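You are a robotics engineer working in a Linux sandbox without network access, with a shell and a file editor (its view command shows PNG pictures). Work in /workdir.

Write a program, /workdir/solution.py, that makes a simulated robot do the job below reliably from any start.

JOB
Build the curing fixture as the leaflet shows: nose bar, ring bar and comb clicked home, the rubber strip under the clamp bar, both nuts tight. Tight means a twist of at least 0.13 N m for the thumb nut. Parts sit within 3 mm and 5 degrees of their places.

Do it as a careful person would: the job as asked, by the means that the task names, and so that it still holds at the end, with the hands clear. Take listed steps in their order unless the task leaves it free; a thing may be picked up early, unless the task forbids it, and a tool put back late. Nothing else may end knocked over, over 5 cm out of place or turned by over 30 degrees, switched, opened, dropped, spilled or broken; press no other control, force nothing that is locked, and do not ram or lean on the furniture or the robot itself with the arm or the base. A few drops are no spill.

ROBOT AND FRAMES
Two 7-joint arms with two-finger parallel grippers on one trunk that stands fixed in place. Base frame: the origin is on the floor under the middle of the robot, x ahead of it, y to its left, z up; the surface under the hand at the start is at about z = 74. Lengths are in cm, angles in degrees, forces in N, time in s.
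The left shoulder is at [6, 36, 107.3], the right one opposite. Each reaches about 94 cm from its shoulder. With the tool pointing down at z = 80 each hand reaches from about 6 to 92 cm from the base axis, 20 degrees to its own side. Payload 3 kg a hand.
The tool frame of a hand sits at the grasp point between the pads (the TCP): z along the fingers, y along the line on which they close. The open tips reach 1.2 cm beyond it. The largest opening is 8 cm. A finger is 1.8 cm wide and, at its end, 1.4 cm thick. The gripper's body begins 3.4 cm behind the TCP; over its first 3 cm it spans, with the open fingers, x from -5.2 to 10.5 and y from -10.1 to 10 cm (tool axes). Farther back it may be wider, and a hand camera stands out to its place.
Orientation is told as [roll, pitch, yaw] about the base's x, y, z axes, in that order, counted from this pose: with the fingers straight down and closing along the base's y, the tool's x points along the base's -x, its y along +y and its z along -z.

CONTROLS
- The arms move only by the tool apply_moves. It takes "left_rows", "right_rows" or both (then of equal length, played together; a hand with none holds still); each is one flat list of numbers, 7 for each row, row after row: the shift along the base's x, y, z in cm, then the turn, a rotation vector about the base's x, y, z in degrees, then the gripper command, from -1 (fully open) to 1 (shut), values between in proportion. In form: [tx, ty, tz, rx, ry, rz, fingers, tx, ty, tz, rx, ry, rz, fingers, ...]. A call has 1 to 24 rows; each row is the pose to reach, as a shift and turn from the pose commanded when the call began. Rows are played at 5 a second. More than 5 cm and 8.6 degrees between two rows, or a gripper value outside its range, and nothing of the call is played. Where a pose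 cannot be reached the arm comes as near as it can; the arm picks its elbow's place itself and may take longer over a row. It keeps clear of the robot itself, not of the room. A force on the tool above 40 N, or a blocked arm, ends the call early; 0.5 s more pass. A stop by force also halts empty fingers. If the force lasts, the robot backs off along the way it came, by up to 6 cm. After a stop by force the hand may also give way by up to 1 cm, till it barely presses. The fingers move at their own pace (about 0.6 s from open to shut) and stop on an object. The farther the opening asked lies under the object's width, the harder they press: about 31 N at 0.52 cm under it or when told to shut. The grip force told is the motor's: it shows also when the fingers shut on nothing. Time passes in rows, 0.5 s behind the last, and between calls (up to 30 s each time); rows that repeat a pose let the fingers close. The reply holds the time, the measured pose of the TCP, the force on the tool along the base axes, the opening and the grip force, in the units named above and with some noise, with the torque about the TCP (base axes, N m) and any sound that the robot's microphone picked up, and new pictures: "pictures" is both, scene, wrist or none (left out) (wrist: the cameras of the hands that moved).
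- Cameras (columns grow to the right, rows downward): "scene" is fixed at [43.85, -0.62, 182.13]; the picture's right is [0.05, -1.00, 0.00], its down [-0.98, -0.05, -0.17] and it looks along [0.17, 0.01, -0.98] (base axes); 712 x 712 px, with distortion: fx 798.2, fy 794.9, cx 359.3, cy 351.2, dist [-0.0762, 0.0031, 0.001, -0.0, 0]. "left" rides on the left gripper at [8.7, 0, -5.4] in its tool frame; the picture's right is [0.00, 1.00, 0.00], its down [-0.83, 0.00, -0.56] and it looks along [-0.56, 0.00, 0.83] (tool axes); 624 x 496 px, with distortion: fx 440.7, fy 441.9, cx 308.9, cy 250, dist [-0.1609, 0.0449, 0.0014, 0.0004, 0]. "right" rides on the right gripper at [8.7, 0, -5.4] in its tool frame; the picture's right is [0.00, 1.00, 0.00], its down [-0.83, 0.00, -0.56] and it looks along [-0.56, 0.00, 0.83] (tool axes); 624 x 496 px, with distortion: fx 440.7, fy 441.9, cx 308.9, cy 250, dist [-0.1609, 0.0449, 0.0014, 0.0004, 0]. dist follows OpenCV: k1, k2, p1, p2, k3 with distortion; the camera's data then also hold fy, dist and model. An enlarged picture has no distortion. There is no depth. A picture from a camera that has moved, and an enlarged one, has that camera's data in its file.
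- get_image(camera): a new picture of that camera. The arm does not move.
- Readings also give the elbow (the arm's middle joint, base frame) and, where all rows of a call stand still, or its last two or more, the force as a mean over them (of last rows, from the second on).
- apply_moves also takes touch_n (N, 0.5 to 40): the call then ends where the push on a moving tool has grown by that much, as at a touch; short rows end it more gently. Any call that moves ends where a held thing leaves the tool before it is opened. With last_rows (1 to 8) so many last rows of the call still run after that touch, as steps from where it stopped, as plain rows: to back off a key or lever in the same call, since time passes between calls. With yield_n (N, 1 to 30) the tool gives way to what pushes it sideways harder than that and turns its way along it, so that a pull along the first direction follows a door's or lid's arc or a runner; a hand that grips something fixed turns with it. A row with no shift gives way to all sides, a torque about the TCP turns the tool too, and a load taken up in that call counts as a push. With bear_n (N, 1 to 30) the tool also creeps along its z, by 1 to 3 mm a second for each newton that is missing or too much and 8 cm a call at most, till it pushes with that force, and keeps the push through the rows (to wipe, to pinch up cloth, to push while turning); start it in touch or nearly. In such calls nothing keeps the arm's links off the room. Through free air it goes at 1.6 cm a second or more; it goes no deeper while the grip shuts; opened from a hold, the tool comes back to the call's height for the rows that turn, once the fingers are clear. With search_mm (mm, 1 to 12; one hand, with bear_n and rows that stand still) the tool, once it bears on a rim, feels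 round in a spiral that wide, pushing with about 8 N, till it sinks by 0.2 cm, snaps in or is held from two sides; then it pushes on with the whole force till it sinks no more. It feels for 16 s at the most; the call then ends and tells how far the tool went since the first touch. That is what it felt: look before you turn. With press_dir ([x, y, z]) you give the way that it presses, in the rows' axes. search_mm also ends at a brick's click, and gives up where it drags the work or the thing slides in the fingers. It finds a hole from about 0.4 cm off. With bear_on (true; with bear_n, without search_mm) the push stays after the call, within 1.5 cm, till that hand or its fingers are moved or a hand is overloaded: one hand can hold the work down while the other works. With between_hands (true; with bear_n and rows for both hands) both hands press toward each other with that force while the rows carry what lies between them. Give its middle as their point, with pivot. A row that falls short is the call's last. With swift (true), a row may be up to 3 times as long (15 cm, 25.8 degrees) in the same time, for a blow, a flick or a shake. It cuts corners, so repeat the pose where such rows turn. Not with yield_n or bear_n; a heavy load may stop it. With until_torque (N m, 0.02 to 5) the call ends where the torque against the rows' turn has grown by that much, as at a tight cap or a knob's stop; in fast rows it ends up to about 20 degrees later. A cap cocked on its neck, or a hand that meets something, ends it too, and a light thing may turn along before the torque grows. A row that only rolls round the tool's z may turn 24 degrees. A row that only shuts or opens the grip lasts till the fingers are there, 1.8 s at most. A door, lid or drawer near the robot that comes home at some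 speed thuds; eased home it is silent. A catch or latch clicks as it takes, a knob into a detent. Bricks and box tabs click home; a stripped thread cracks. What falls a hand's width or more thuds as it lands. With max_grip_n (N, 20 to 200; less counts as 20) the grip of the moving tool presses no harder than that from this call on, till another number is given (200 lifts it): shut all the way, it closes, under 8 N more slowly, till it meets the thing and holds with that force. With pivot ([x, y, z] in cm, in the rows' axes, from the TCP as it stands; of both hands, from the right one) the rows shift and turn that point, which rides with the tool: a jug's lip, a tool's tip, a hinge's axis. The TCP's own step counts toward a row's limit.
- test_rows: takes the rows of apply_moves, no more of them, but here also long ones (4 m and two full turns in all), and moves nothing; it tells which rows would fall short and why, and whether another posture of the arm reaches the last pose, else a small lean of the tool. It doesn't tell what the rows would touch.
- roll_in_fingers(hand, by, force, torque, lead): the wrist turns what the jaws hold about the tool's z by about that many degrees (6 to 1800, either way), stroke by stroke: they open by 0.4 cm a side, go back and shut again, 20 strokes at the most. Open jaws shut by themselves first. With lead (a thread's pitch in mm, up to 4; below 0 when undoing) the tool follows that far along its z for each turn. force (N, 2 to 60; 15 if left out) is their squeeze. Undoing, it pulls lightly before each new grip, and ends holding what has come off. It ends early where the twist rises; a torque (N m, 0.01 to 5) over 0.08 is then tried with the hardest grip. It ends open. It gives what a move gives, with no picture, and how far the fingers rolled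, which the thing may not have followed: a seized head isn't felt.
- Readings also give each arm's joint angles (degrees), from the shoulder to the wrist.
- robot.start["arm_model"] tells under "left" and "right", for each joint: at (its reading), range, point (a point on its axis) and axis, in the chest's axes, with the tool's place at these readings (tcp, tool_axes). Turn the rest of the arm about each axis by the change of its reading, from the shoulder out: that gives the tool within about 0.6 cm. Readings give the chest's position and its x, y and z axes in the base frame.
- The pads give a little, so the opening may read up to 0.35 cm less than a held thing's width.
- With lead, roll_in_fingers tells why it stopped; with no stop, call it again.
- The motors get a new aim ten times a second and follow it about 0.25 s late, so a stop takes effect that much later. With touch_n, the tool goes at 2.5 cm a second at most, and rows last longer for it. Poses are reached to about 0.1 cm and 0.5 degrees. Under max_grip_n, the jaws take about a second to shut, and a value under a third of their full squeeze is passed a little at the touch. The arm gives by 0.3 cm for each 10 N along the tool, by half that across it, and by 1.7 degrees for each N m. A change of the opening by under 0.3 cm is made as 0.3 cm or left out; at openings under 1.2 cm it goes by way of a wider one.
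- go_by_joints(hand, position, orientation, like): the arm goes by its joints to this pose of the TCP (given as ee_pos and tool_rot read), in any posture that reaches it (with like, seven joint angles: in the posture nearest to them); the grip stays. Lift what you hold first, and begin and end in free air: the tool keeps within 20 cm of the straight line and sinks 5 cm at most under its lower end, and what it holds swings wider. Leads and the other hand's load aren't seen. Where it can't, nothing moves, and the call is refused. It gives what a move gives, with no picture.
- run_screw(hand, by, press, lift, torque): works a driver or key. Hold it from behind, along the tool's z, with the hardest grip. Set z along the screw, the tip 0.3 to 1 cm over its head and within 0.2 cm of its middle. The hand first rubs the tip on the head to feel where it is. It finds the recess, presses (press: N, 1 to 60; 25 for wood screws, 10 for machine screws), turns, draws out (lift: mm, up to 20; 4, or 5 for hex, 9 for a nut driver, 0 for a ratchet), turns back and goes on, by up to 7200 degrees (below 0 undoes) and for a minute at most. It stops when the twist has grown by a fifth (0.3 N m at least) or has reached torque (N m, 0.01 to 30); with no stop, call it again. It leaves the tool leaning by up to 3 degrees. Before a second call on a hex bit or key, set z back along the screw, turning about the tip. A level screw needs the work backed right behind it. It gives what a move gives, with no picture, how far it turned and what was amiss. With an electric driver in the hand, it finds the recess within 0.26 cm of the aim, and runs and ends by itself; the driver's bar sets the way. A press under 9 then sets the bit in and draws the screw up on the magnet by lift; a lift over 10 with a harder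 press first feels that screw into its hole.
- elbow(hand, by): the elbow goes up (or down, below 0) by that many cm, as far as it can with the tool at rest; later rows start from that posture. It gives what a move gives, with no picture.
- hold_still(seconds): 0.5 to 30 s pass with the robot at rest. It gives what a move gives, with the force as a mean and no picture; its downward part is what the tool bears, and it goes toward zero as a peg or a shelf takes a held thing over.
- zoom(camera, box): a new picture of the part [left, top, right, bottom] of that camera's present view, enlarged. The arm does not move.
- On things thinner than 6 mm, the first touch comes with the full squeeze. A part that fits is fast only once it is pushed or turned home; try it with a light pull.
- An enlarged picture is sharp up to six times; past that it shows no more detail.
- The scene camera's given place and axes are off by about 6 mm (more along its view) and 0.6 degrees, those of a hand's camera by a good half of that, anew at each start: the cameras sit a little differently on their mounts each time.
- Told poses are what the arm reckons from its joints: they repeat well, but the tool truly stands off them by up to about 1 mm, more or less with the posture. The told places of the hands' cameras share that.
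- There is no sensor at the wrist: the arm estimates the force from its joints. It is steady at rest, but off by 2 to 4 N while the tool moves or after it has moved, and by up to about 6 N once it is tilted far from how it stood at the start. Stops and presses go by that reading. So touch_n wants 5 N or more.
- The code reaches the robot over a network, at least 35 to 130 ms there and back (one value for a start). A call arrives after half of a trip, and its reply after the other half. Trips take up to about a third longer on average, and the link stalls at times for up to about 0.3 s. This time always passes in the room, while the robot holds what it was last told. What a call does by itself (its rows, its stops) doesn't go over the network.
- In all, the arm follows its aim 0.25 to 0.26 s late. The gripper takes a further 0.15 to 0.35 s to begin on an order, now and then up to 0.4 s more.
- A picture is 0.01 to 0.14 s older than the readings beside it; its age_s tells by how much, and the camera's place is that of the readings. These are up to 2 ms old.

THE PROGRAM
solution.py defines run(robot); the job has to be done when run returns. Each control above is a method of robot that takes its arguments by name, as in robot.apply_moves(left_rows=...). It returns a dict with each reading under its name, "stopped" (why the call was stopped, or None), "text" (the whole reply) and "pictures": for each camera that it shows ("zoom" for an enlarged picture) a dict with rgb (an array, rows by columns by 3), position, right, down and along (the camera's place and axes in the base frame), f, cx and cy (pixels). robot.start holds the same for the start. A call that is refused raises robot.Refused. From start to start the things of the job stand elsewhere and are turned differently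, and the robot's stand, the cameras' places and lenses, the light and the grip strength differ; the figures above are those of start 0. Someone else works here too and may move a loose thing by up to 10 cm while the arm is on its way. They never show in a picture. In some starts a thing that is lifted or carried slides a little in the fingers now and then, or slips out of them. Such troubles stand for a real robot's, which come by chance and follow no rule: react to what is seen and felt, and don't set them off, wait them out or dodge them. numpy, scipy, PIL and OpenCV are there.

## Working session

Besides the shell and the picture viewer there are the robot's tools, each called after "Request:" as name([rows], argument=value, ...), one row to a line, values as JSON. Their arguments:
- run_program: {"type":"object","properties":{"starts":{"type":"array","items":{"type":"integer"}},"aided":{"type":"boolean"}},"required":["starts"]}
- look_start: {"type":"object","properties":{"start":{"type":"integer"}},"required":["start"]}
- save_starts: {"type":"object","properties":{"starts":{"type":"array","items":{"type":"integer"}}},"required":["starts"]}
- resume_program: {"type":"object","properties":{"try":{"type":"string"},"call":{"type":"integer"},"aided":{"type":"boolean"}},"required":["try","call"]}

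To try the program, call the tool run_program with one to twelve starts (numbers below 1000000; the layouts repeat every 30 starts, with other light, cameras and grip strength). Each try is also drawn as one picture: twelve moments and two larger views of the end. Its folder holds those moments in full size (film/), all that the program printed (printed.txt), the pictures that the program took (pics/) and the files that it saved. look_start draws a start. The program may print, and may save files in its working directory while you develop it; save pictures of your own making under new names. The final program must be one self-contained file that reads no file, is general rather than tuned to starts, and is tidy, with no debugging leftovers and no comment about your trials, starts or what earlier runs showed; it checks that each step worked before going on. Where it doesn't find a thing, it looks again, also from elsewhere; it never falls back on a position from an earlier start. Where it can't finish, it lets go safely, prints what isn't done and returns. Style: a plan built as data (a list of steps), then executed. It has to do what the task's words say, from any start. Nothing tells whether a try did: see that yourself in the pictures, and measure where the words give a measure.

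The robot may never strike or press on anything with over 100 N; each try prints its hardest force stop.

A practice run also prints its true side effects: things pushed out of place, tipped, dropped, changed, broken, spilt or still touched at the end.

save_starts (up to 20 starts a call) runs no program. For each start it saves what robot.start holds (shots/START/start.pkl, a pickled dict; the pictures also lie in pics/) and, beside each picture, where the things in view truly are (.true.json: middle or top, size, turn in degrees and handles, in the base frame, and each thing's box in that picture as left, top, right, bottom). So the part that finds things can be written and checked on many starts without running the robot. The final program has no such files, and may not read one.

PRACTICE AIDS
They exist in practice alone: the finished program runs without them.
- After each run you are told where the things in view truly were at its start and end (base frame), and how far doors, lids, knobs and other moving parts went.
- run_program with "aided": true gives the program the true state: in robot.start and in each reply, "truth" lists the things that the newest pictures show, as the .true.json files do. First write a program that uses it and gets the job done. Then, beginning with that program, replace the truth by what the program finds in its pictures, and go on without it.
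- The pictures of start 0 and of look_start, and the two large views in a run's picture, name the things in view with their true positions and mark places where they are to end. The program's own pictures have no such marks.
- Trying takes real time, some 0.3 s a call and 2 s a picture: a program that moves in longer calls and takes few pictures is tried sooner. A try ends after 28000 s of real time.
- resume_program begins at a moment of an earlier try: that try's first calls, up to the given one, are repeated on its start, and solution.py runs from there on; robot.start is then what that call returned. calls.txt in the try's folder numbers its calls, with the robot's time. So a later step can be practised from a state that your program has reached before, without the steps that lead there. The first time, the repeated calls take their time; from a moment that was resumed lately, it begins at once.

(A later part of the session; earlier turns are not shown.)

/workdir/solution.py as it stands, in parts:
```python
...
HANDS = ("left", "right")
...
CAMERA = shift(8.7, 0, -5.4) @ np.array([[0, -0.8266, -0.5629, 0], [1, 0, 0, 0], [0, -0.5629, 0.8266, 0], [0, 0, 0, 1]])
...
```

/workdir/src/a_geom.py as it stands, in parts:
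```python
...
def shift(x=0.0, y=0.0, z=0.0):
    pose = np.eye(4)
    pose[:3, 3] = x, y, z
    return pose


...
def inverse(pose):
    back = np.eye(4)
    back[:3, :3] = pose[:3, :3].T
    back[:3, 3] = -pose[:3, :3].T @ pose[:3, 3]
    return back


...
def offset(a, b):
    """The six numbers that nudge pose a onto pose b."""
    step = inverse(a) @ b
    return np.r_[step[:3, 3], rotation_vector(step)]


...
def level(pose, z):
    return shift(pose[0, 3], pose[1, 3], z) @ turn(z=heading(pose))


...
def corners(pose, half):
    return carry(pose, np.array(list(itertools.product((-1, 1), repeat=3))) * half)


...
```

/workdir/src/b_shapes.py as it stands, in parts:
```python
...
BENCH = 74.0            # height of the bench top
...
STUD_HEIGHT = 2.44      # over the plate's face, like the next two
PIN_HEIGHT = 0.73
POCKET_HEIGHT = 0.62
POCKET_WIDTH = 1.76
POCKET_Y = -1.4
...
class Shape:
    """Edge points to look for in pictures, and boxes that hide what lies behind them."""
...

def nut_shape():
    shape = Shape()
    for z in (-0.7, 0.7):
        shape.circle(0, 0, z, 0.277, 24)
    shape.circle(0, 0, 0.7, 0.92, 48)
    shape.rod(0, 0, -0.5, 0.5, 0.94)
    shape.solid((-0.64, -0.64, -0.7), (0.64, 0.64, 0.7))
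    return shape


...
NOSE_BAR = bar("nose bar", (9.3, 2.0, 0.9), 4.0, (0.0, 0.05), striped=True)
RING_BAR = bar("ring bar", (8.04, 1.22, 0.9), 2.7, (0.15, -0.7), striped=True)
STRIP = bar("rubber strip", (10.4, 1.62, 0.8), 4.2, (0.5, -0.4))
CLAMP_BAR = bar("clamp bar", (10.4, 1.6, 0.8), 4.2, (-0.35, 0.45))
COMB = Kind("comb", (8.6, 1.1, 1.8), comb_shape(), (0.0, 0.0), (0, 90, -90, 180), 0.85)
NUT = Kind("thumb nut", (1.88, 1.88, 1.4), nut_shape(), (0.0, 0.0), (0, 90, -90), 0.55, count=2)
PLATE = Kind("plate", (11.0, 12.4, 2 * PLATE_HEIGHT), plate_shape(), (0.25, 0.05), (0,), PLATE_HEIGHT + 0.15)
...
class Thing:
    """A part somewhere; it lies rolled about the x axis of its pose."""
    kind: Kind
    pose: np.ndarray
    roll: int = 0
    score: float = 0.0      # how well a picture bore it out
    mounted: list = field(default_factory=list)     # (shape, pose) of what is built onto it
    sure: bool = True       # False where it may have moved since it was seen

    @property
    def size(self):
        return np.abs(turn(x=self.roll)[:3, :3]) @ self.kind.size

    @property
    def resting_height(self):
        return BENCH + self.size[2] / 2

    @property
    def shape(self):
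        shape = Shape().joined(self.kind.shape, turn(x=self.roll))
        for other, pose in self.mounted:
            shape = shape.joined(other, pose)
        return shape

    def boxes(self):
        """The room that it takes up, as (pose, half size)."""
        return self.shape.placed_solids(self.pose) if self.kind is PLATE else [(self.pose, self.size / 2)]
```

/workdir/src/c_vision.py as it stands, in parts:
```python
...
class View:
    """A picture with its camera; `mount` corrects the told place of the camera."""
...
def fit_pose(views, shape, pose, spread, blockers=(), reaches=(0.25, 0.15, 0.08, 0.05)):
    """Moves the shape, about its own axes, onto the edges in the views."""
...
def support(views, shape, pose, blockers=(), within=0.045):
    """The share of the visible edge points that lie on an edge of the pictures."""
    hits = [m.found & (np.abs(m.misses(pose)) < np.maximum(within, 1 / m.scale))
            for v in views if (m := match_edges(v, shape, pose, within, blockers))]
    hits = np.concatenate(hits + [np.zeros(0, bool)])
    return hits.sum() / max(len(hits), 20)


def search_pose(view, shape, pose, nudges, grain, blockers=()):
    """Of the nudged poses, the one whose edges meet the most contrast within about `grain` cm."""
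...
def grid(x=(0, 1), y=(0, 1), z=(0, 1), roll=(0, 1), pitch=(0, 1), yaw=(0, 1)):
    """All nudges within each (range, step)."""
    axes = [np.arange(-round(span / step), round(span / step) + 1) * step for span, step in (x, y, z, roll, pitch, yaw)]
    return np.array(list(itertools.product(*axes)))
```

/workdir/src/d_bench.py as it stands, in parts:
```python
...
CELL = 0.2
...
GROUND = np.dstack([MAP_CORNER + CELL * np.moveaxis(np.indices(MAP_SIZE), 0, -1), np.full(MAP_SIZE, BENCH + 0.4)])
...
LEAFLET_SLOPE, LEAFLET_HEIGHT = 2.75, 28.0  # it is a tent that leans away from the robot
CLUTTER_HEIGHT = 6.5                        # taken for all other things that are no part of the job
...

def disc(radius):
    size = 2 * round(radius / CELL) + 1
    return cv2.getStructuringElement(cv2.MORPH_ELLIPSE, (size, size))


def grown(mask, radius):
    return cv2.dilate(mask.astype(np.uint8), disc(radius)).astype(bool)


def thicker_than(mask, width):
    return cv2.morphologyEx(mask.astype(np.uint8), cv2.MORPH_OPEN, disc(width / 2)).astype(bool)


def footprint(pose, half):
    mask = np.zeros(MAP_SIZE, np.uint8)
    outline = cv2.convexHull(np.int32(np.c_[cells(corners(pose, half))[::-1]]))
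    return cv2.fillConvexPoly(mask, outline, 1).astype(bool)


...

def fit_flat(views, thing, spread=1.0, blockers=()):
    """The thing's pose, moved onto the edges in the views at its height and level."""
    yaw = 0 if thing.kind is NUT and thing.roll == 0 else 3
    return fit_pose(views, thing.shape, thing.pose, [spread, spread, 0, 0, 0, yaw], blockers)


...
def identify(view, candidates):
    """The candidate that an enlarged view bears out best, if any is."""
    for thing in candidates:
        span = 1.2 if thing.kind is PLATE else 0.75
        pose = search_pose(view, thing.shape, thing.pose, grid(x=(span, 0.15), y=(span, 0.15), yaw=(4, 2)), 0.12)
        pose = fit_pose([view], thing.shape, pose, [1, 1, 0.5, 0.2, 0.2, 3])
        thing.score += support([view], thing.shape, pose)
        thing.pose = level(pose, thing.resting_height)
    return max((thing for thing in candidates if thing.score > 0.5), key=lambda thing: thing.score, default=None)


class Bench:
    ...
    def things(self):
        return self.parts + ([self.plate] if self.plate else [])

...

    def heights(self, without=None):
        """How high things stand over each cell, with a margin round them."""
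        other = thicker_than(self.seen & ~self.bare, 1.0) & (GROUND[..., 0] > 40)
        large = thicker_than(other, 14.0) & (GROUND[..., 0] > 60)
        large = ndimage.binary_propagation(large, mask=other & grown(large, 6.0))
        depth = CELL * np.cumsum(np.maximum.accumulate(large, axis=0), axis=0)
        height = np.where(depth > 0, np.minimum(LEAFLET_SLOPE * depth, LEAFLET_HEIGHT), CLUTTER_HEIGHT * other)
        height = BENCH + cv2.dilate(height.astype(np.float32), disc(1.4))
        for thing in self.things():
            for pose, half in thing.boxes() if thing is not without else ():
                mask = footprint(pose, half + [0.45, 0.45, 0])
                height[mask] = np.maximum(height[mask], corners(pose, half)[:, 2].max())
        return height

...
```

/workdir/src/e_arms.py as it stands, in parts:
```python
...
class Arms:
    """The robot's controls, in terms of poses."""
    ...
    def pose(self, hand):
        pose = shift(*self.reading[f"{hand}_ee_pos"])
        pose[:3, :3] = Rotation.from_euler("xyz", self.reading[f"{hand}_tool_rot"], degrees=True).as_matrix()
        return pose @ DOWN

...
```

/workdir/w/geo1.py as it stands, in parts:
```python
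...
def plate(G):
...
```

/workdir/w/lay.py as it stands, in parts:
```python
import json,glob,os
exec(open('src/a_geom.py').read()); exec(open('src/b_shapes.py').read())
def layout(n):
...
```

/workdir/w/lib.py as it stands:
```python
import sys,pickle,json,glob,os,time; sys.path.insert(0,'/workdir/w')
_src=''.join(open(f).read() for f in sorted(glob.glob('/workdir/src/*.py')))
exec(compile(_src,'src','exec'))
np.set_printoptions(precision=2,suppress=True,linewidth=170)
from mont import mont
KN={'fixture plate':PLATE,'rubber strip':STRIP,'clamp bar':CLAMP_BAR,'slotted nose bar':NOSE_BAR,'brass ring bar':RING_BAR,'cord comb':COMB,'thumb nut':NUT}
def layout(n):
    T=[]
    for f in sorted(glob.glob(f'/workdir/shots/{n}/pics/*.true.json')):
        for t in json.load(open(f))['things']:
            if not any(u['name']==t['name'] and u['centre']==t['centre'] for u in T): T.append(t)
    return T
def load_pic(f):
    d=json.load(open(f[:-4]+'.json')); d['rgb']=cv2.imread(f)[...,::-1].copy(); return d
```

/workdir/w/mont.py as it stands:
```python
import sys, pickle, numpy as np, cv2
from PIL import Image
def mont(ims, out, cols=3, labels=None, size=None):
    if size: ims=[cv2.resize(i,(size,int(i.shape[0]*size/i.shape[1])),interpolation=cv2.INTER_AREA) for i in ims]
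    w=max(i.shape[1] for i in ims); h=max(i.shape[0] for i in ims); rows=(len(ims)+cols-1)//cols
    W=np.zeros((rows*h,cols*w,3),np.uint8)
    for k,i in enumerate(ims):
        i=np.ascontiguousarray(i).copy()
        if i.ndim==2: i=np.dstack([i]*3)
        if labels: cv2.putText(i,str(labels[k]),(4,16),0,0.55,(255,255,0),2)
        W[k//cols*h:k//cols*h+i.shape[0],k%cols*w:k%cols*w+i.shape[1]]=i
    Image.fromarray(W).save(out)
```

View /workdir/start0/pics/000_scene.png

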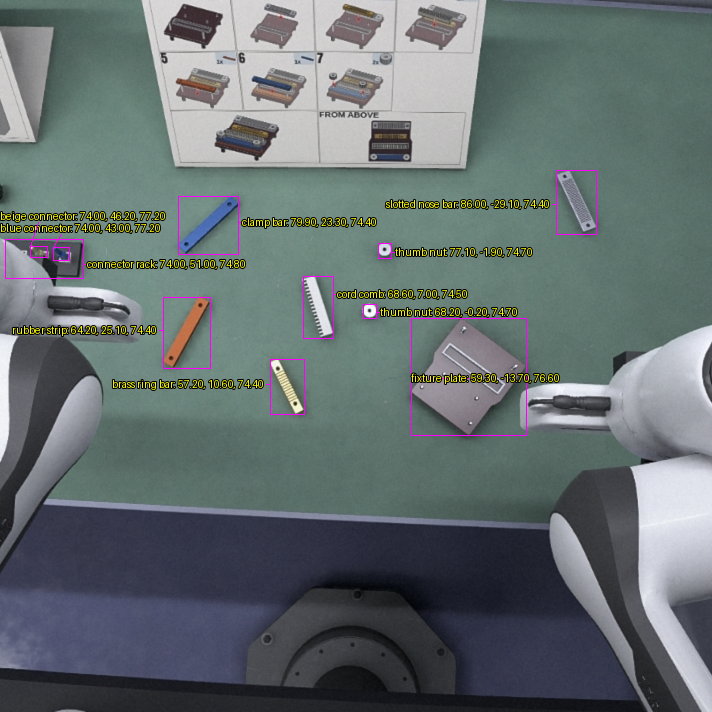

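```bash
cd /workdir && python3 w/lay.py && cat runs/015_start1/printed.txt | cut -c1-260 | head -30; ls runs/015_start1; cat runs/013_start1/calls.txt | tail -20 | cut -c1-200
```

```text
t=189.1 ee_pos: [49.65, 1.35, 80.93] | tool_rot: [0.0, -0.1, 9.3] | force: [0.7, 0.0, -0.2] | mean force: [0.72, 0.04, -0.23] | wrist_torque: [-0.17, 0.13, 0.07] | width: 1.43 | grasp_force: 36.2
plate [  50.544   -3.296 -170.297] H [-0.028 -0.017  1.018 -0.001  0.015 -0.248]
(0.1, 0) {} sank 2.12 [ 0.064 -0.009  2.1   -0.    -0.2   -0.044] t=196.4 ee_pos: [49.66, 1.33, 78.83] | tool_rot: [0.0, -0.2, 9.5] | force: [1.0, 4.7, 5.1] | mean force: [0.55, 4.17, 3.91] | wrist_torque: [-0.26, -0.04, 0.19] | width: 1.43 | grasp_force: 35.9
   up t=198.0 ee_pos: [49.65, 1.29, 80.92] | tool_rot: [0.0, 0.0, 9.2] | force: [-0.1, 0.9, -1.1] | wrist_torque: [-0.27, 0.05, 0.03] | width: 1.43 | grasp_force: 35.9
plate [  50.515   -3.319 -170.553] H [-0.028  0.065  1.042 -0.001 -0.064 -0.368]
(0, 0.1) {} sank 2.5 [ 0.046  0.049  2.541  0.001  0.    -0.221] t=203.6 ee_pos: [49.66, 1.29, 78.31] | tool_rot: [0.1, 0.5, 9.3] | force: [0.3, 1.1, 1.4] | mean force: [0.41, 0.96, 1.48] | wrist_torque: [-0.19, 0.08, 0.12] | width: 1.43 | grasp_force: 36.5
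   up t=205.2 ee_pos: [49.65, 1.35, 80.82] | tool_rot: [0.1, 0.5, 9.2] | force: [0.9, 1.1, -1.7] | wrist_torque: [-0.26, 0.23, -0.09] | width: 1.43 | grasp_force: 36.0
plate [  50.479   -3.359 -170.505] H [-0.049 -0.021  1.058 -0.002 -0.141 -0.401]
(0.1, 0) {'search_mm': 4} sank 2.74 [-0.121 -0.02   2.669  0.101 -0.3   -0.306] t=216.9 ee_pos: [49.76, 1.29, 78.11] | tool_rot: [0.0, 0.2, 9.4] | force: [1.3, 2.8, 1.4] | mean force: [-0.4, 1.44, 7.07] | wrist_torque: [-0.42, 0.16, 0.04] | width: 1.43 | grasp
   up t=218.7 ee_pos: [49.77, 1.26, 80.84] | tool_rot: [0.0, 0.2, 9.3] | force: [0.2, 2.4, -1.2] | wrist_torque: [-0.29, 0.09, 0.03] | width: 1.43 | grasp_force: 35.5
plate [  50.507   -3.408 -170.908] H [-0.091  0.01   1.077 -0.004 -0.202 -0.247]
(0.22, 0) {} sank 0.3 [ 0.155  0.007  0.251 -0.    -0.2   -0.155] t=225.8 ee_pos: [49.53, 1.19, 80.52] | tool_rot: [0.2, 0.3, 9.0] | force: [-2.5, 0.0, 11.5] | mean force: [-0.25, 0.68, 9.04] | wrist_torque: [-0.52, 0.15, 0.08] | width: 1.43 | grasp_force: 36.
   up t=226.6 ee_pos: [49.54, 1.2, 80.52] | tool_rot: [0.2, 0.3, 9.0] | force: [1.7, 1.6, 5.2] | wrist_torque: [-0.52, 0.13, 0.1] | width: 1.43 | grasp_force: 36.0
plate [  50.521   -3.398 -170.895] H [-0.112 -0.043  1.093 -0.005 -0.237 -0.114]
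(0.25, 0) {'search_mm': 4} sank 2.46 [-0.034  0.023  2.48   0.029  1.406 -1.1  ] t=240.3 ee_pos: [49.67, 1.3, 78.07] | tool_rot: [0.3, 2.2, 10.1] | force: [1.1, 1.5, 0.9] | mean force: [-0.52, 1.67, 7.42] | wrist_torque: [-0.17, 0.08, 0.01] | width: 1.5 | gras
   up t=241.9 ee_pos: [49.65, 1.21, 80.57] | tool_rot: [0.3, 2.2, 10.0] | force: [-0.7, 1.9, -1.7] | wrist_torque: [-0.41, 0.04, 0.06] | width: 1.5 | grasp_force: 35.9
plate [  50.483   -3.428 -169.953] H [ 0.034 -0.044  1.063 -0.005 -0.207  0.224]
(0, 0.25) {'search_mm': 4} sank 2.53 [ 0.097  0.034  2.533 -0.07   0.511 -0.224] t=250.4 ee_pos: [49.56, 1.27, 78.07] | tool_rot: [0.5, 1.6, 10.5] | force: [0.4, 2.7, 0.1] | mean force: [-0.08, 1.61, 6.18] | wrist_torque: [-0.41, -0.03, 0.11] | width: 1.5 | gr
   up t=252.2 ee_pos: [49.58, 1.24, 80.65] | tool_rot: [0.5, 1.6, 10.4] | force: [-1.0, 2.2, 0.0] | wrist_torque: [-0.4, -0.06, 0.02] | width: 1.5 | grasp_force: 36.2
plate [  50.441   -3.433 -169.451] H [ 0.022 -0.027  1.029 -0.005 -0.181  0.136]
(-0.25, -0.2) {'search_mm': 5} sank 0.06 [ 0.376 -0.192  0.127  0.305 -0.299 -0.115] t=273.5 ee_pos: [49.28, 0.96, 80.47] | tool_rot: [-0.1, 0.8, 10.8] | force: [2.8, -4.1, 7.8] | mean force: [0.51, 1.64, 8.23] | wrist_torque: [-0.24, 0.11, 0.15] | width: 1.5 
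   up t=274.3 ee_pos: [49.27, 0.97, 80.46] | tool_rot: [-0.1, 0.8, 10.8] | force: [2.6, -4.2, 8.2] | wrist_torque: [-0.23, 0.11, 0.13] | width: 1.5 | grasp_force: 35.8
calls.txt
film
film.png
pics
printed.txt
solution.py
537 755.3 s apply_moves
538 756.4 s hold_still
539 757.4 s hold_still
540 758.5 s hold_still
541 759.6 s hold_still
542 760.4 s apply_moves
543 761.4 s hold_still
544 762.5 s hold_still
545 763.6 s hold_still
546 764.6 s hold_still
547 766.2 s apply_moves
548 767.3 s hold_still
549 768.4 s hold_still
550 769.5 s hold_still
551 770.5 s hold_still
552 771.6 s hold_still
553 772.7 s hold_still
554 772.7 s get_image
555 774.3 s apply_moves
556 774.4 s get_image
```

View /workdir/w/a.png

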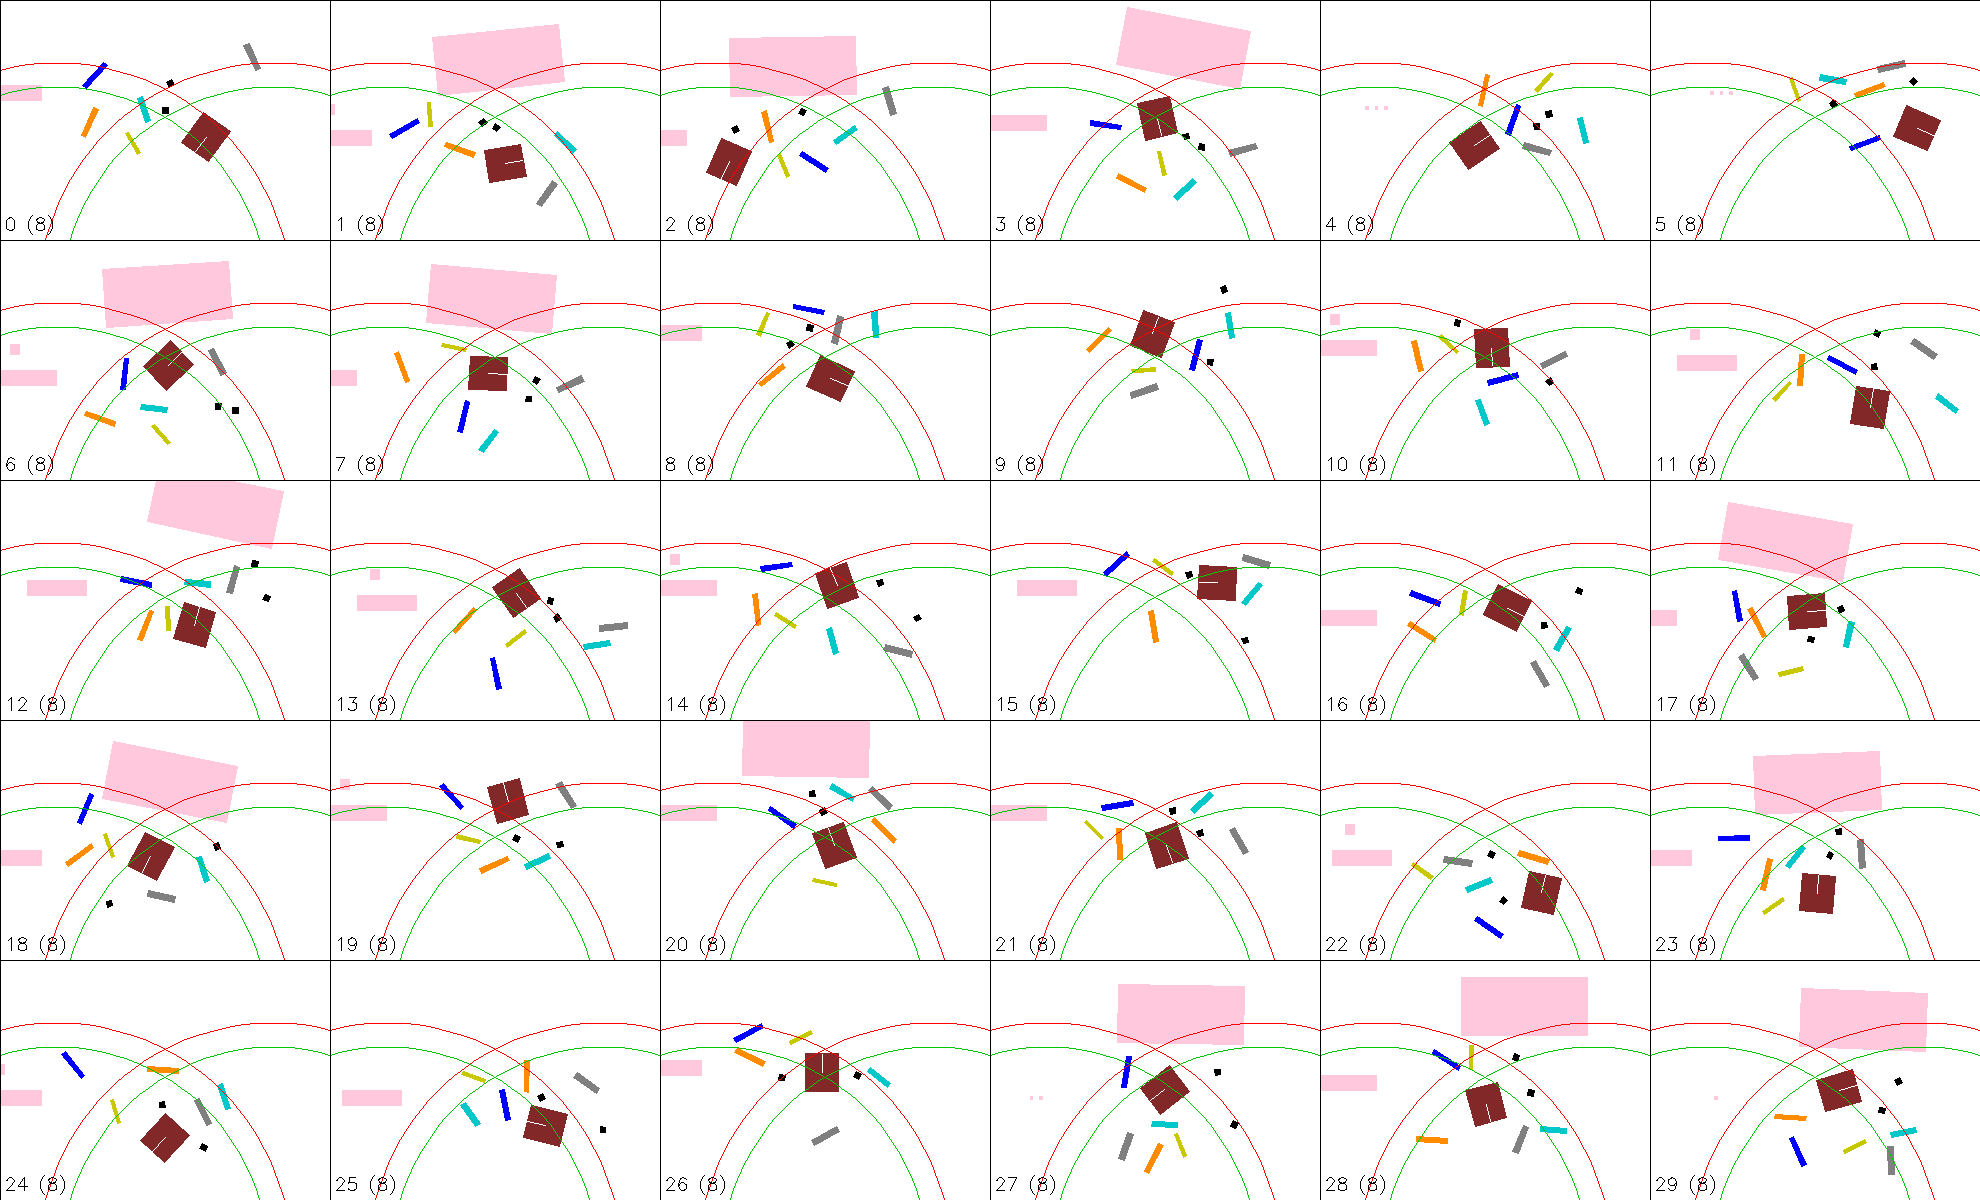

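```bash
cd /workdir && grep -h -i -E "roll|twist" runs/0*/printed.txt | cut -c1-420 | head -30; grep -n "roll_in_fingers" w/exp*.py | cut -c1-260; cat w/exp8.py | cut -c1-260
```

```text
fingers rolled: 720.0
{'stopped': None, 'time': 290.6, 'fingers rolled': 720.0, 'strokes': 6}
fingers rolled: 720.0
{'stopped': None, 'time': 341.0, 'fingers rolled': 720.0, 'strokes': 6}
fingers rolled: 720.0
{'stopped': None, 'time': 392.6, 'fingers rolled': 720.0, 'strokes': 6}
fingers rolled: 51.0
stopped: the twist at the wrist rose to the torque asked for
{'stopped': 'the twist at the wrist rose to the torque asked for', 'time': 407.8, 'fingers rolled': 51.0, 'strokes': 2}
0.05 w 1.7 rolled 1.2 tz 0.02 0.12 1.7 None stopped in row 3 (left hand): the torque grew by the amount asked; the [('fixtu', -170.0, [50.3, -3.5, 76.6]), ('thumb', 43.0, [45.3, 0.4, 79.0])]
0.08 w 1.7 rolled 30.1 tz 0.07 -0.03 1.7 None  [('fixtu', -170.0, [50.3, -3.4, 76.6]), ('thumb', 13.0, [45.4, 0.5, 79.0])]
0.1 w 1.8 rolled 29.9 tz 0.06 0.03 1.8 None  [('fixtu', -170.0, [50.3, -3.4, 76.6]), ('thumb', -17.0, [45.4, 0.5, 79.0])]
0.13 w 1.8 rolled 18.2 tz -0.01 0.02 1.7 None stopped in row 10 (left hand): the torque grew by the amount asked; th [('fixtu', -170.0, [50.3, -3.4, 76.6]), ('thumb', -20.0, [45.4, 0.5, 79.0])]
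0.13 w 1.8 rolled 29.6 tz 0.07 -0.01 1.7 None  [('fixtu', -170.0, [50.3, -3.4, 76.6]), ('thumb', -31.0, [45.3, 0.4, 79.0])]
0.16 w 1.8 rolled 0.6 tz 0.02 0.08 1.8 None stopped in row 2 (left hand): the torque grew by the amount asked; the [('fixtu', -170.0, [50.3, -3.4, 76.6]), ('thumb', -34.0, [45.3, 0.4, 79.0])]
0.16 w 1.77 rolled 0.9 tz 0.11 0.0 1.77 None stopped in row 2 (left hand): the torque grew by the amount asked; the [('fixtu', -170.0, [50.3, -3.4, 76.6]), ('thumb', -35.0, [45.4, 0.4, 79.1])]
0.2 w 1.77 rolled 1.7 tz 0.0 0.04 1.77 None stopped in row 3 (left hand): the torque grew by the amount asked; the [('fixtu', -170.0, [50.3, -3.4, 76.6]), ('thumb', -37.0, [45.4, 0.5, 79.0])]
0.2 w 1.77 rolled 7.7 tz 0.06 0.02 1.77 None stopped in row 5 (left hand): the torque grew by the amount asked; the [('fixtu', -170.0, [50.3, -3.4, 76.6]), ('thumb', -45.0, [45.4, 0.5, 79.0])]
0.25 w 1.7 rolled 29.7 tz 0.12 0.04 1.8 None  [('fixtu', -170.0, [50.3, -3.4, 76.6]), ('thumb', -56.0, [45.4, 0.5, 79.0])]
0.25 w 1.73 rolled 11.8 tz -0.07 0.0 1.7 None stopped in row 7 (left hand): the torque grew by the amount asked; the [('fixtu', -170.0, [50.3, -3.4, 76.6]), ('thumb', -56.0, [45.4, 0.5, 79.0])]
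0.3 w 1.73 rolled 11.6 tz -0.02 0.0 1.7 None stopped in row 7 (left hand): the torque grew by the amount asked; the [('fixtu', -170.0, [50.3, -3.4, 76.6]), ('thumb', -56.0, [45.4, 0.5, 79.0])]
0.3 w 1.73 rolled 11.1 tz 0.05 0.1 1.7 None stopped in row 7 (left hand): the torque grew by the amount asked; the [('fixtu', -170.0, [50.3, -3.4, 76.6]), ('thumb', -56.0, [45.4, 0.5, 79.0])]
0.4 w 1.77 rolled 29.4 tz 0.02 0.22 1.8 None  [('fixtu', -170.0, [50.4, -3.4, 76.6]), ('thumb', -58.0, [45.4, 0.5, 79.0])]
0.5 w 1.77 rolled 29.7 tz -0.02 0.22 1.8 None  [('fixtu', -170.0, [50.3, -3.4, 76.6]), ('thumb', -59.0, [45.4, 0.5, 79.0])]
0.7 w 1.77 rolled 16.7 tz -0.24 0.23 1.7 None stopped in row 10 (left hand): the torque grew by the amount asked; th [('fixtu', -170.0, [50.3, -3.4, 76.6]), ('thumb', -60.0, [45.4, 0.5, 79.0])]
w/exp5.py:6:        r=A.call('roll_in_fingers',hand=h,by=720,force=15,torque=0.16,lead=0.8); print(r['text']); print({k:v for k,v in r.items() if k not in('text','pictures') and not k.startswith(('left','right','chest'))})
def run(robot):
    A=resume(robot,{'right':0,'left':2.9}); h='left'; g='right'
    G=A.aim[h]
    def yaws():
        r=robot.get_image(camera=h); return [(t['name'][:5],t['yaw'],t['centre']) for t in r['truth'] if t['name'] in('thumb nut','fixture plate') and t['centre'][2]>76]
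    print(robot.get_image(camera=h)['truth'][0]); print(yaws())
    for tq in (.05,.08,.1,.13,.13,.16,.16,.2,.2,.25,.25,.3,.3,.4,.5,.7):
        r0=A.set_fingers(h,0)
        r=A.play(h,[G@turn(z=2*k) for k in range(1,16)],until_torque=tq)
        print(tq,'w',r0[h+'_width'],'rolled',round(rotation_vector(inverse(G)@A.pose(h))[2],1),'tz',r0[h+'_wrist_torque'][2],r[h+'_wrist_torque'][2],r[h+'_width'],r.get('heard'),(r['stopped'] or '')[:70],yaws())
        A.set_fingers(h,2.8); A.move(h,G)
```

```bash
cd /workdir && cat w/exp4.py w/exp5.py | cut -c1-260; cat runs/014_start1/printed.txt | cut -c1-240 | head -40
```

```text
def resume(robot,asked):
    st=dict(robot.hold_still(seconds=.5)); st['pictures']={h:robot.get_image(camera=h)['pictures'][h] for h in HANDS}
    class R:
        start=st
        def __getattr__(s,k): return getattr(robot,k)
    A=Arms(R()); A.mount={k:np.array(v) for k,v in M_.items()}; A.asked.update(asked); return A
def lvl(P): return shift(P[0,3],P[1,3],76.7)@turn(z=heading(P))
def run(robot):
    A=resume(robot,{'right':0}); h='right'
    P=shift(50.483,-3.271,76.7)@turn(z=-170.26); built=[(NOSE_BAR,shift(0,4.8,.52)),(RING_BAR,shift(0,1.6,.52)),(COMB,shift(0,-1.4,.9))]
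    for kind,pose,yaw,seat in ((STRIP,shift(55.1,11.7,74.4)@turn(z=-110),70,shift(0,-4.7,.4)),(CLAMP_BAR,shift(62.2,30.1,74.4)@turn(z=-60),120,shift(0,-4.7,1.2))):
        if kind is CLAMP_BAR:
            A.move(h,shift(45,-42,100)@DOWN); h='left'; yaw=-60
        H=pick(A,h,kind,pose,yaw,1.6)
        G,P,H=hover(A,h,kind,H,P,seat,10,2.44-(seat[2,3]-.4)+.5,built); P=lvl(P); top=2.44-(seat[2,3]-.4)
        A.settle(h,shift(z=top+.25)@G)
        r=A.move(h,shift(z=.6)@G,step=.2,touch_n=6); print('touch',round(A.pose(h)[2,3]-G[2,3],2),brief(r,h))
        held(A,h,kind,H,'on')
        print(brief(A.set_fingers(h,2.1),h)); P=lvl(after(A,h,kind,P,seat,G,built)); built.append((kind,seat))
    A.move(h,shift(45,42,100)@DOWN); h='right'
    H=pick(A,h,NUT,shift(62.4,-.4,74.7),10,1.9)
    print('H',six(H@DOWN))
    seat=shift(4.2,-4.7,2.44+.7)@turn(z=180)
    G,P,H=hover(A,h,NUT,H,P,seat,10,.8,built); P=lvl(P)
    A.settle(h,shift(z=.3)@G)
    r=A.move(h,shift(z=-1)@G,step=.1,touch_n=5); print('touch',round(A.pose(h)[2,3]-G[2,3],2),brief(r,h))
    print('STATE',P.tolist(),G.tolist(),H.tolist())
def run(robot):
    A=resume(robot,{'right':0}); h='right'
    P=shift(50.529,-3.278,76.7)@turn(z=-170.39); built=[(NOSE_BAR,shift(0,4.8,.52)),(RING_BAR,shift(0,1.6,.52)),(COMB,shift(0,-1.4,.9)),(STRIP,shift(0,-4.7,.4)),(CLAMP_BAR,shift(0,-4.7,1.2))]
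    print(A.reading['text'])
    for k in range(4):
        r=A.call('roll_in_fingers',hand=h,by=720,force=15,torque=0.16,lead=0.8); print(r['text']); print({k:v for k,v in r.items() if k not in('text','pictures') and not k.startswith(('left','right','chest'))})
        v=A.look(h); bl=[s for k,p in built for s in k.shape.placed_solids(P@p,.03)]+finger_solids(A.pose(h),A.opening(h))
        q=fit_pose([v],PLATE.shape,P,[1,1,.05,.1,.1,3],bl); print('plate',six(inverse(P)@q))
        n=fit_pose([v],NUT.shape,shift(z=A.pose(h)[2,3]-.72-76.7)@q@shift(4.2,-4.7,0),[.03,.03,.5,1,1,0],finger_solids(A.pose(h),A.opening(h))); print('nut',six(inverse(q)@n))
        save('roll',v,[(PLATE.shape,q,bl),(NUT.shape,n,())])
{'name': 'fixture plate', 'centre': [50.3, -3.5, 76.6], 'size': [11.0, 12.4, 5.2], 'yaw': -170.0, 'tilt': 0, 'foot_top_z': [74.0, 79.2]}
[('fixtu', -170.0, [50.3, -3.5, 76.6]), ('thumb', 44.0, [45.3, 0.4, 79.0])]
0.05 w 1.7 rolled 1.2 tz 0.02 0.12 1.7 None stopped in row 3 (left hand): the torque grew by the amount asked; the [('fixtu', -170.0, [50.3, -3.5, 76.6]), ('thumb', 43.0, [45.3, 0.4, 79.0])]
0.08 w 1.7 rolled 30.1 tz 0.07 -0.03 1.7 None  [('fixtu', -170.0, [50.3, -3.4, 76.6]), ('thumb', 13.0, [45.4, 0.5, 79.0])]
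0.1 w 1.8 rolled 29.9 tz 0.06 0.03 1.8 None  [('fixtu', -170.0, [50.3, -3.4, 76.6]), ('thumb', -17.0, [45.4, 0.5, 79.0])]
0.13 w 1.8 rolled 18.2 tz -0.01 0.02 1.7 None stopped in row 10 (left hand): the torque grew by the amount asked; th [('fixtu', -170.0, [50.3, -3.4, 76.6]), ('thumb', -20.0, [45.4, 0.5, 79.0])]
0.13 w 1.8 rolled 29.6 tz 0.07 -0.01 1.7 None  [('fixtu', -170.0, [50.3, -3.4, 76.6]), ('thumb', -31.0, [45.3, 0.4, 79.0])]
0.16 w 1.8 rolled 0.6 tz 0.02 0.08 1.8 None stopped in row 2 (left hand): the torque grew by the amount asked; the [('fixtu', -170.0, [50.3, -3.4, 76.6]), ('thumb', -34.0, [45.3, 0.4, 79.0])]
0.16 w 1.77 rolled 0.9 tz 0.11 0.0 1.77 None stopped in row 2 (left hand): the torque grew by the amount asked; the [('fixtu', -170.0, [50.3, -3.4, 76.6]), ('thumb', -35.0, [45.4, 0.4, 79.1])]
0.2 w 1.77 rolled 1.7 tz 0.0 0.04 1.77 None stopped in row 3 (left hand): the torque grew by the amount asked; the [('fixtu', -170.0, [50.3, -3.4, 76.6]), ('thumb', -37.0, [45.4, 0.5, 79.0])]
0.2 w 1.77 rolled 7.7 tz 0.06 0.02 1.77 None stopped in row 5 (left hand): the torque grew by the amount asked; the [('fixtu', -170.0, [50.3, -3.4, 76.6]), ('thumb', -45.0, [45.4, 0.5, 79.0])]
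0.25 w 1.7 rolled 29.7 tz 0.12 0.04 1.8 None  [('fixtu', -170.0, [50.3, -3.4, 76.6]), ('thumb', -56.0, [45.4, 0.5, 79.0])]
0.25 w 1.73 rolled 11.8 tz -0.07 0.0 1.7 None stopped in row 7 (left hand): the torque grew by the amount asked; the [('fixtu', -170.0, [50.3, -3.4, 76.6]), ('thumb', -56.0, [45.4, 0.5, 79.0])]
0.3 w 1.73 rolled 11.6 tz -0.02 0.0 1.7 None stopped in row 7 (left hand): the torque grew by the amount asked; the [('fixtu', -170.0, [50.3, -3.4, 76.6]), ('thumb', -56.0, [45.4, 0.5, 79.0])]
0.3 w 1.73 rolled 11.1 tz 0.05 0.1 1.7 None stopped in row 7 (left hand): the torque grew by the amount asked; the [('fixtu', -170.0, [50.3, -3.4, 76.6]), ('thumb', -56.0, [45.4, 0.5, 79.0])]
0.4 w 1.77 rolled 29.4 tz 0.02 0.22 1.8 None  [('fixtu', -170.0, [50.4, -3.4, 76.6]), ('thumb', -58.0, [45.4, 0.5, 79.0])]
0.5 w 1.77 rolled 29.7 tz -0.02 0.22 1.8 None  [('fixtu', -170.0, [50.3, -3.4, 76.6]), ('thumb', -59.0, [45.4, 0.5, 79.0])]
0.7 w 1.77 rolled 16.7 tz -0.24 0.23 1.7 None stopped in row 10 (left hand): the torque grew by the amount asked; th [('fixtu', -170.0, [50.3, -3.4, 76.6]), ('thumb', -60.0, [45.4, 0.5, 79.0])]
```

```bash
cd /workdir && python3 - <<'E'
import sys; sys.path.insert(0,'w')
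from lib import *
for n in range(0,30,4):
    st=pickle.load(open(f'shots/{n}/start.pkl','rb'))
    class R: start=st
    A=Arms(R)
    print(n,[offset(CAMERA,inverse(A.pose(h))@View(st['pictures'][h],np.eye(4)).told) for h in HANDS],[round(st['pictures'][h]['f']) for h in HANDS], st['pictures']['left']['rgb'].shape)
print(st.keys())
E
```

```text
0 [array([-0.06,  0.05,  0.02, -0.  ,  0.06, -0.04]), array([0.04, 0.05, 0.11, 0.04, 0.03, 0.04])] [441, 441] (496, 624, 3)
4 [array([ 0.  , -0.02,  0.02,  0.03, -0.06, -0.01]), array([-0.08,  0.05,  0.06,  0.05, -0.1 , -0.04])] [441, 441] (496, 624, 3)
8 [array([ 0.01,  0.05,  0.1 ,  0.12, -0.03, -0.03]), array([ 0.09, -0.01,  0.  ,  0.12, -0.05, -0.01])] [441, 441] (496, 624, 3)
12 [array([-0.03,  0.04,  0.08,  0.01,  0.11, -0.03]), array([0.1 , 0.02, 0.05, 0.06, 0.06, 0.01])] [441, 441] (496, 624, 3)
16 [array([-0.  , -0.04, -0.01, -0.06, -0.03,  0.  ]), array([-0.06,  0.09,  0.08, -0.01, -0.01, -0.06])] [441, 441] (496, 624, 3)
20 [array([-0.04, -0.03,  0.01,  0.05,  0.06, -0.09]), array([-0.06,  0.06,  0.09,  0.07,  0.06, -0.1 ])] [441, 441] (496, 624, 3)
24 [array([ 0.08,  0.01,  0.05,  0.01,  0.05, -0.04]), array([-0.1 , -0.  ,  0.04, -0.03,  0.09, -0.03])] [441, 441] (496, 624, 3)
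28 [array([-0.05,  0.02,  0.06,  0.12,  0.04, -0.04]), array([ 0.04,  0.06,  0.08,  0.15, -0.01, -0.03])] [441, 441] (496, 624, 3)
dict_keys(['stopped', 'text', 'time', 'left_ee_pos', 'left_tool_rot', 'left_force', 'left_wrist_torque', 'left_width', 'left_grasp_force', 'left_joint angles', 'left_elbow', 'right_ee_pos', 'right_tool_rot', 'right_force', 'right_wrist_torque', 'right_width', 'right_grasp_force', 'right_joint angles', 'right_elbow', 'chest position', 'chest axes', 'pictures', 'arm_model'])
```

```bash
cd /workdir && python3 - <<'E'
import re
p='src/d_bench.py'; s=open(p).read()
s=s.replace('''def disc(radius):
    size = 2 * round(radius / CELL) + 1
    return cv2.getStructuringElement(cv2.MORPH_ELLIPSE, (size, size))


def grown(mask, radius):
    return cv2.dilate(mask.astype(np.uint8), disc(radius)).astype(bool)


def thicker_than(mask, width):
    return cv2.morphologyEx(mask.astype(np.uint8), cv2.MORPH_OPEN, disc(width / 2)).astype(bool)
''','''def distance_to(mask):
    return CELL * cv2.distanceTransform((~mask).astype(np.uint8), cv2.DIST_L2, cv2.DIST_MASK_PRECISE)


def grown(mask, radius):
    return distance_to(mask) <= radius + CELL / 4


def thicker_than(mask, width):
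    return grown(~grown(~mask, width / 2), width / 2)


def widened(heights, margin):
    size = 2 * round(margin / CELL) + 1
    return cv2.dilate(heights.astype(np.float32), cv2.getStructuringElement(cv2.MORPH_ELLIPSE, (size, size)))
''')
s=s.replace('''def fit_flat(views, thing, spread=1.0, blockers=()):
    """The thing's pose, moved onto the edges in the views at its height and level."""
    yaw = 0 if thing.kind is NUT and thing.roll == 0 else 3
    return fit_pose(views, thing.shape, thing.pose, [spread, spread, 0, 0, 0, yaw], blockers)
''','''def fit_resting(view, thing, span, blockers=()):
    """Where a thing that rests on the bench lies, within `span` of its pose, and how well the view bears that out."""
    shape, swing = thing.shape, 0 if thing.round else 3
    nudges = grid(x=(span, 0.15), y=(span, 0.15), yaw=(2 * swing, 2))
    pose = search_pose(view, shape, thing.pose, nudges, 0.12, blockers)
    pose = fit_pose([view], shape, pose, [1, 1, 0.3, 0.2, 0.2, swing], blockers)
    sight = (pose - view.pose)[:3, 3]
    rested = shift(*sight * (thing.resting_height - pose[2, 3]) / sight[2]) @ pose
    return level(rested, thing.resting_height), support([view], shape, pose, blockers)
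''')
a=s.index('    for thing in candidates:\n        span'); b=s.index('    return max((thing for thing in candidates')
s=s[:a]+'''    for thing in candidates:
        thing.pose, score = fit_resting(view, thing, 1.2 if thing.kind is PLATE else 0.75)
        thing.score += score
'''+s[b:]
a=s.index('    def heights(self')
s=s[:a]+'''    def heights(self, without=()):
        """How high things stand over each cell, with a margin round them."""
        other = thicker_than(self.seen & ~self.bare, 1.0) & (GROUND[..., 0] > 40)
        large = thicker_than(other, 14.0) & (GROUND[..., 0] > 60)
        large = ndimage.binary_propagation(large, mask=other & grown(large, 6.0))
        depth = CELL * np.cumsum(np.maximum.accumulate(large, axis=0), axis=0)
        height = np.where(depth > 0, np.minimum(LEAFLET_SLOPE * depth, LEAFLET_HEIGHT), CLUTTER_HEIGHT * other)
        height = BENCH + widened(height, 1.4)
        for thing in self.things():
            for pose, half in () if thing in without else thing.boxes():
                mask = footprint(pose, half + [0.45, 0.45, 0])
                height[mask] = np.maximum(height[mask], corners(pose, half)[:, 2].max())
        return height

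    def room(self, without=()):
        """How far each cell lies from everything but bare bench, and from what is tall."""
        heights = self.heights(without)
        taken = thicker_than(~self.bare, 1.0) | (heights > BENCH + 0.1)
        return distance_to(taken), distance_to(heights > BENCH + CLUTTER_HEIGHT + 0.5)
'''
open(p,'w').write(s)

p='src/b_shapes.py'; s=open(p).read()
s=s.replace('''    @property
    def resting_height(self):''','''    @property
    def round(self):
        return self.kind is NUT and self.roll == 0

    @property
    def width(self):
        """Where the fingers take it; they take the plate by the comb's pocket."""
        return POCKET_WIDTH if self.kind is PLATE else self.size[1]

    @property
    def resting_height(self):''')
s=s.replace('''    sure: bool = True       # False where it may have moved since it was seen
''','''    sure: bool = True       # False where it may have moved since it was seen
    first_seen: np.ndarray = None                   # of a load: its pose as the camera saw it when it was gripped
''')
s=s.replace('''def nut_shape():
    shape = Shape()
''','''def nut_shape():
    """Its thread along z."""
    shape = Shape()
''')
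s=s.replace('(0, 90, -90), 0.55, count=2)','(0, 90), 0.55, count=2)')
s+='''
@dataclass(frozen=True)
class Seat:
    """A part's place on the plate."""
    kind: Kind
    x: float
    y: float
    foot: float     # height of the part's foot over the plate's face when it is home
    laid: float     # the same when it has only been laid on
    mouth: float    # height of the pins, studs or pocket that take it

    def pose(self, foot):
        return shift(self.x, self.y, foot + self.kind.size[2] / 2)


NOSE_SEAT = Seat(NOSE_BAR, 0, 4.8, 0.07, 0.2, PIN_HEIGHT)
RING_SEAT = Seat(RING_BAR, 0, 1.6, 0.07, 0.2, PIN_HEIGHT)
COMB_SEAT = Seat(COMB, 0, POCKET_Y, 0.07, 0.2, POCKET_HEIGHT)
STRIP_SEAT = Seat(STRIP, 0, -4.7, 0.0, 0.0, STUD_HEIGHT)
CLAMP_SEAT = Seat(CLAMP_BAR, 0, -4.7, 0.8, 0.8, STUD_HEIGHT)
NUT_SEATS = [Seat(NUT, x, -4.7, 1.6, 2.1, STUD_HEIGHT) for x in (-4.2, 4.2)]


'''
s=s.replace('''size / 2)]


@dataclass(frozen=True)''','''size / 2)]


@dataclass(frozen=True)''')
open(p,'w').write(s)
E
tail -45 src/b_shapes.py
```

```text
    @property
    def width(self):
        """Where the fingers take it; they take the plate by the comb's pocket."""
        return POCKET_WIDTH if self.kind is PLATE else self.size[1]

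    @property
    def resting_height(self):
        return BENCH + self.size[2] / 2

    @property
    def shape(self):
        shape = Shape().joined(self.kind.shape, turn(x=self.roll))
        for other, pose in self.mounted:
            shape = shape.joined(other, pose)
        return shape

    def boxes(self):
        """The room that it takes up, as (pose, half size)."""
        return self.shape.placed_solids(self.pose) if self.kind is PLATE else [(self.pose, self.size / 2)]



@dataclass(frozen=True)
class Seat:
    """A part's place on the plate."""
    kind: Kind
    x: float
    y: float
    foot: float     # height of the part's foot over the plate's face when it is home
    laid: float     # the same when it has only been laid on
    mouth: float    # height of the pins, studs or pocket that take it

    def pose(self, foot):
        return shift(self.x, self.y, foot + self.kind.size[2] / 2)


NOSE_SEAT = Seat(NOSE_BAR, 0, 4.8, 0.07, 0.2, PIN_HEIGHT)
RING_SEAT = Seat(RING_BAR, 0, 1.6, 0.07, 0.2, PIN_HEIGHT)
COMB_SEAT = Seat(COMB, 0, POCKET_Y, 0.07, 0.2, POCKET_HEIGHT)
STRIP_SEAT = Seat(STRIP, 0, -4.7, 0.0, 0.0, STUD_HEIGHT)
CLAMP_SEAT = Seat(CLAMP_BAR, 0, -4.7, 0.8, 0.8, STUD_HEIGHT)
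NUT_SEATS = [Seat(NUT, x, -4.7, 1.6, 2.1, STUD_HEIGHT) for x in (-4.2, 4.2)]
```

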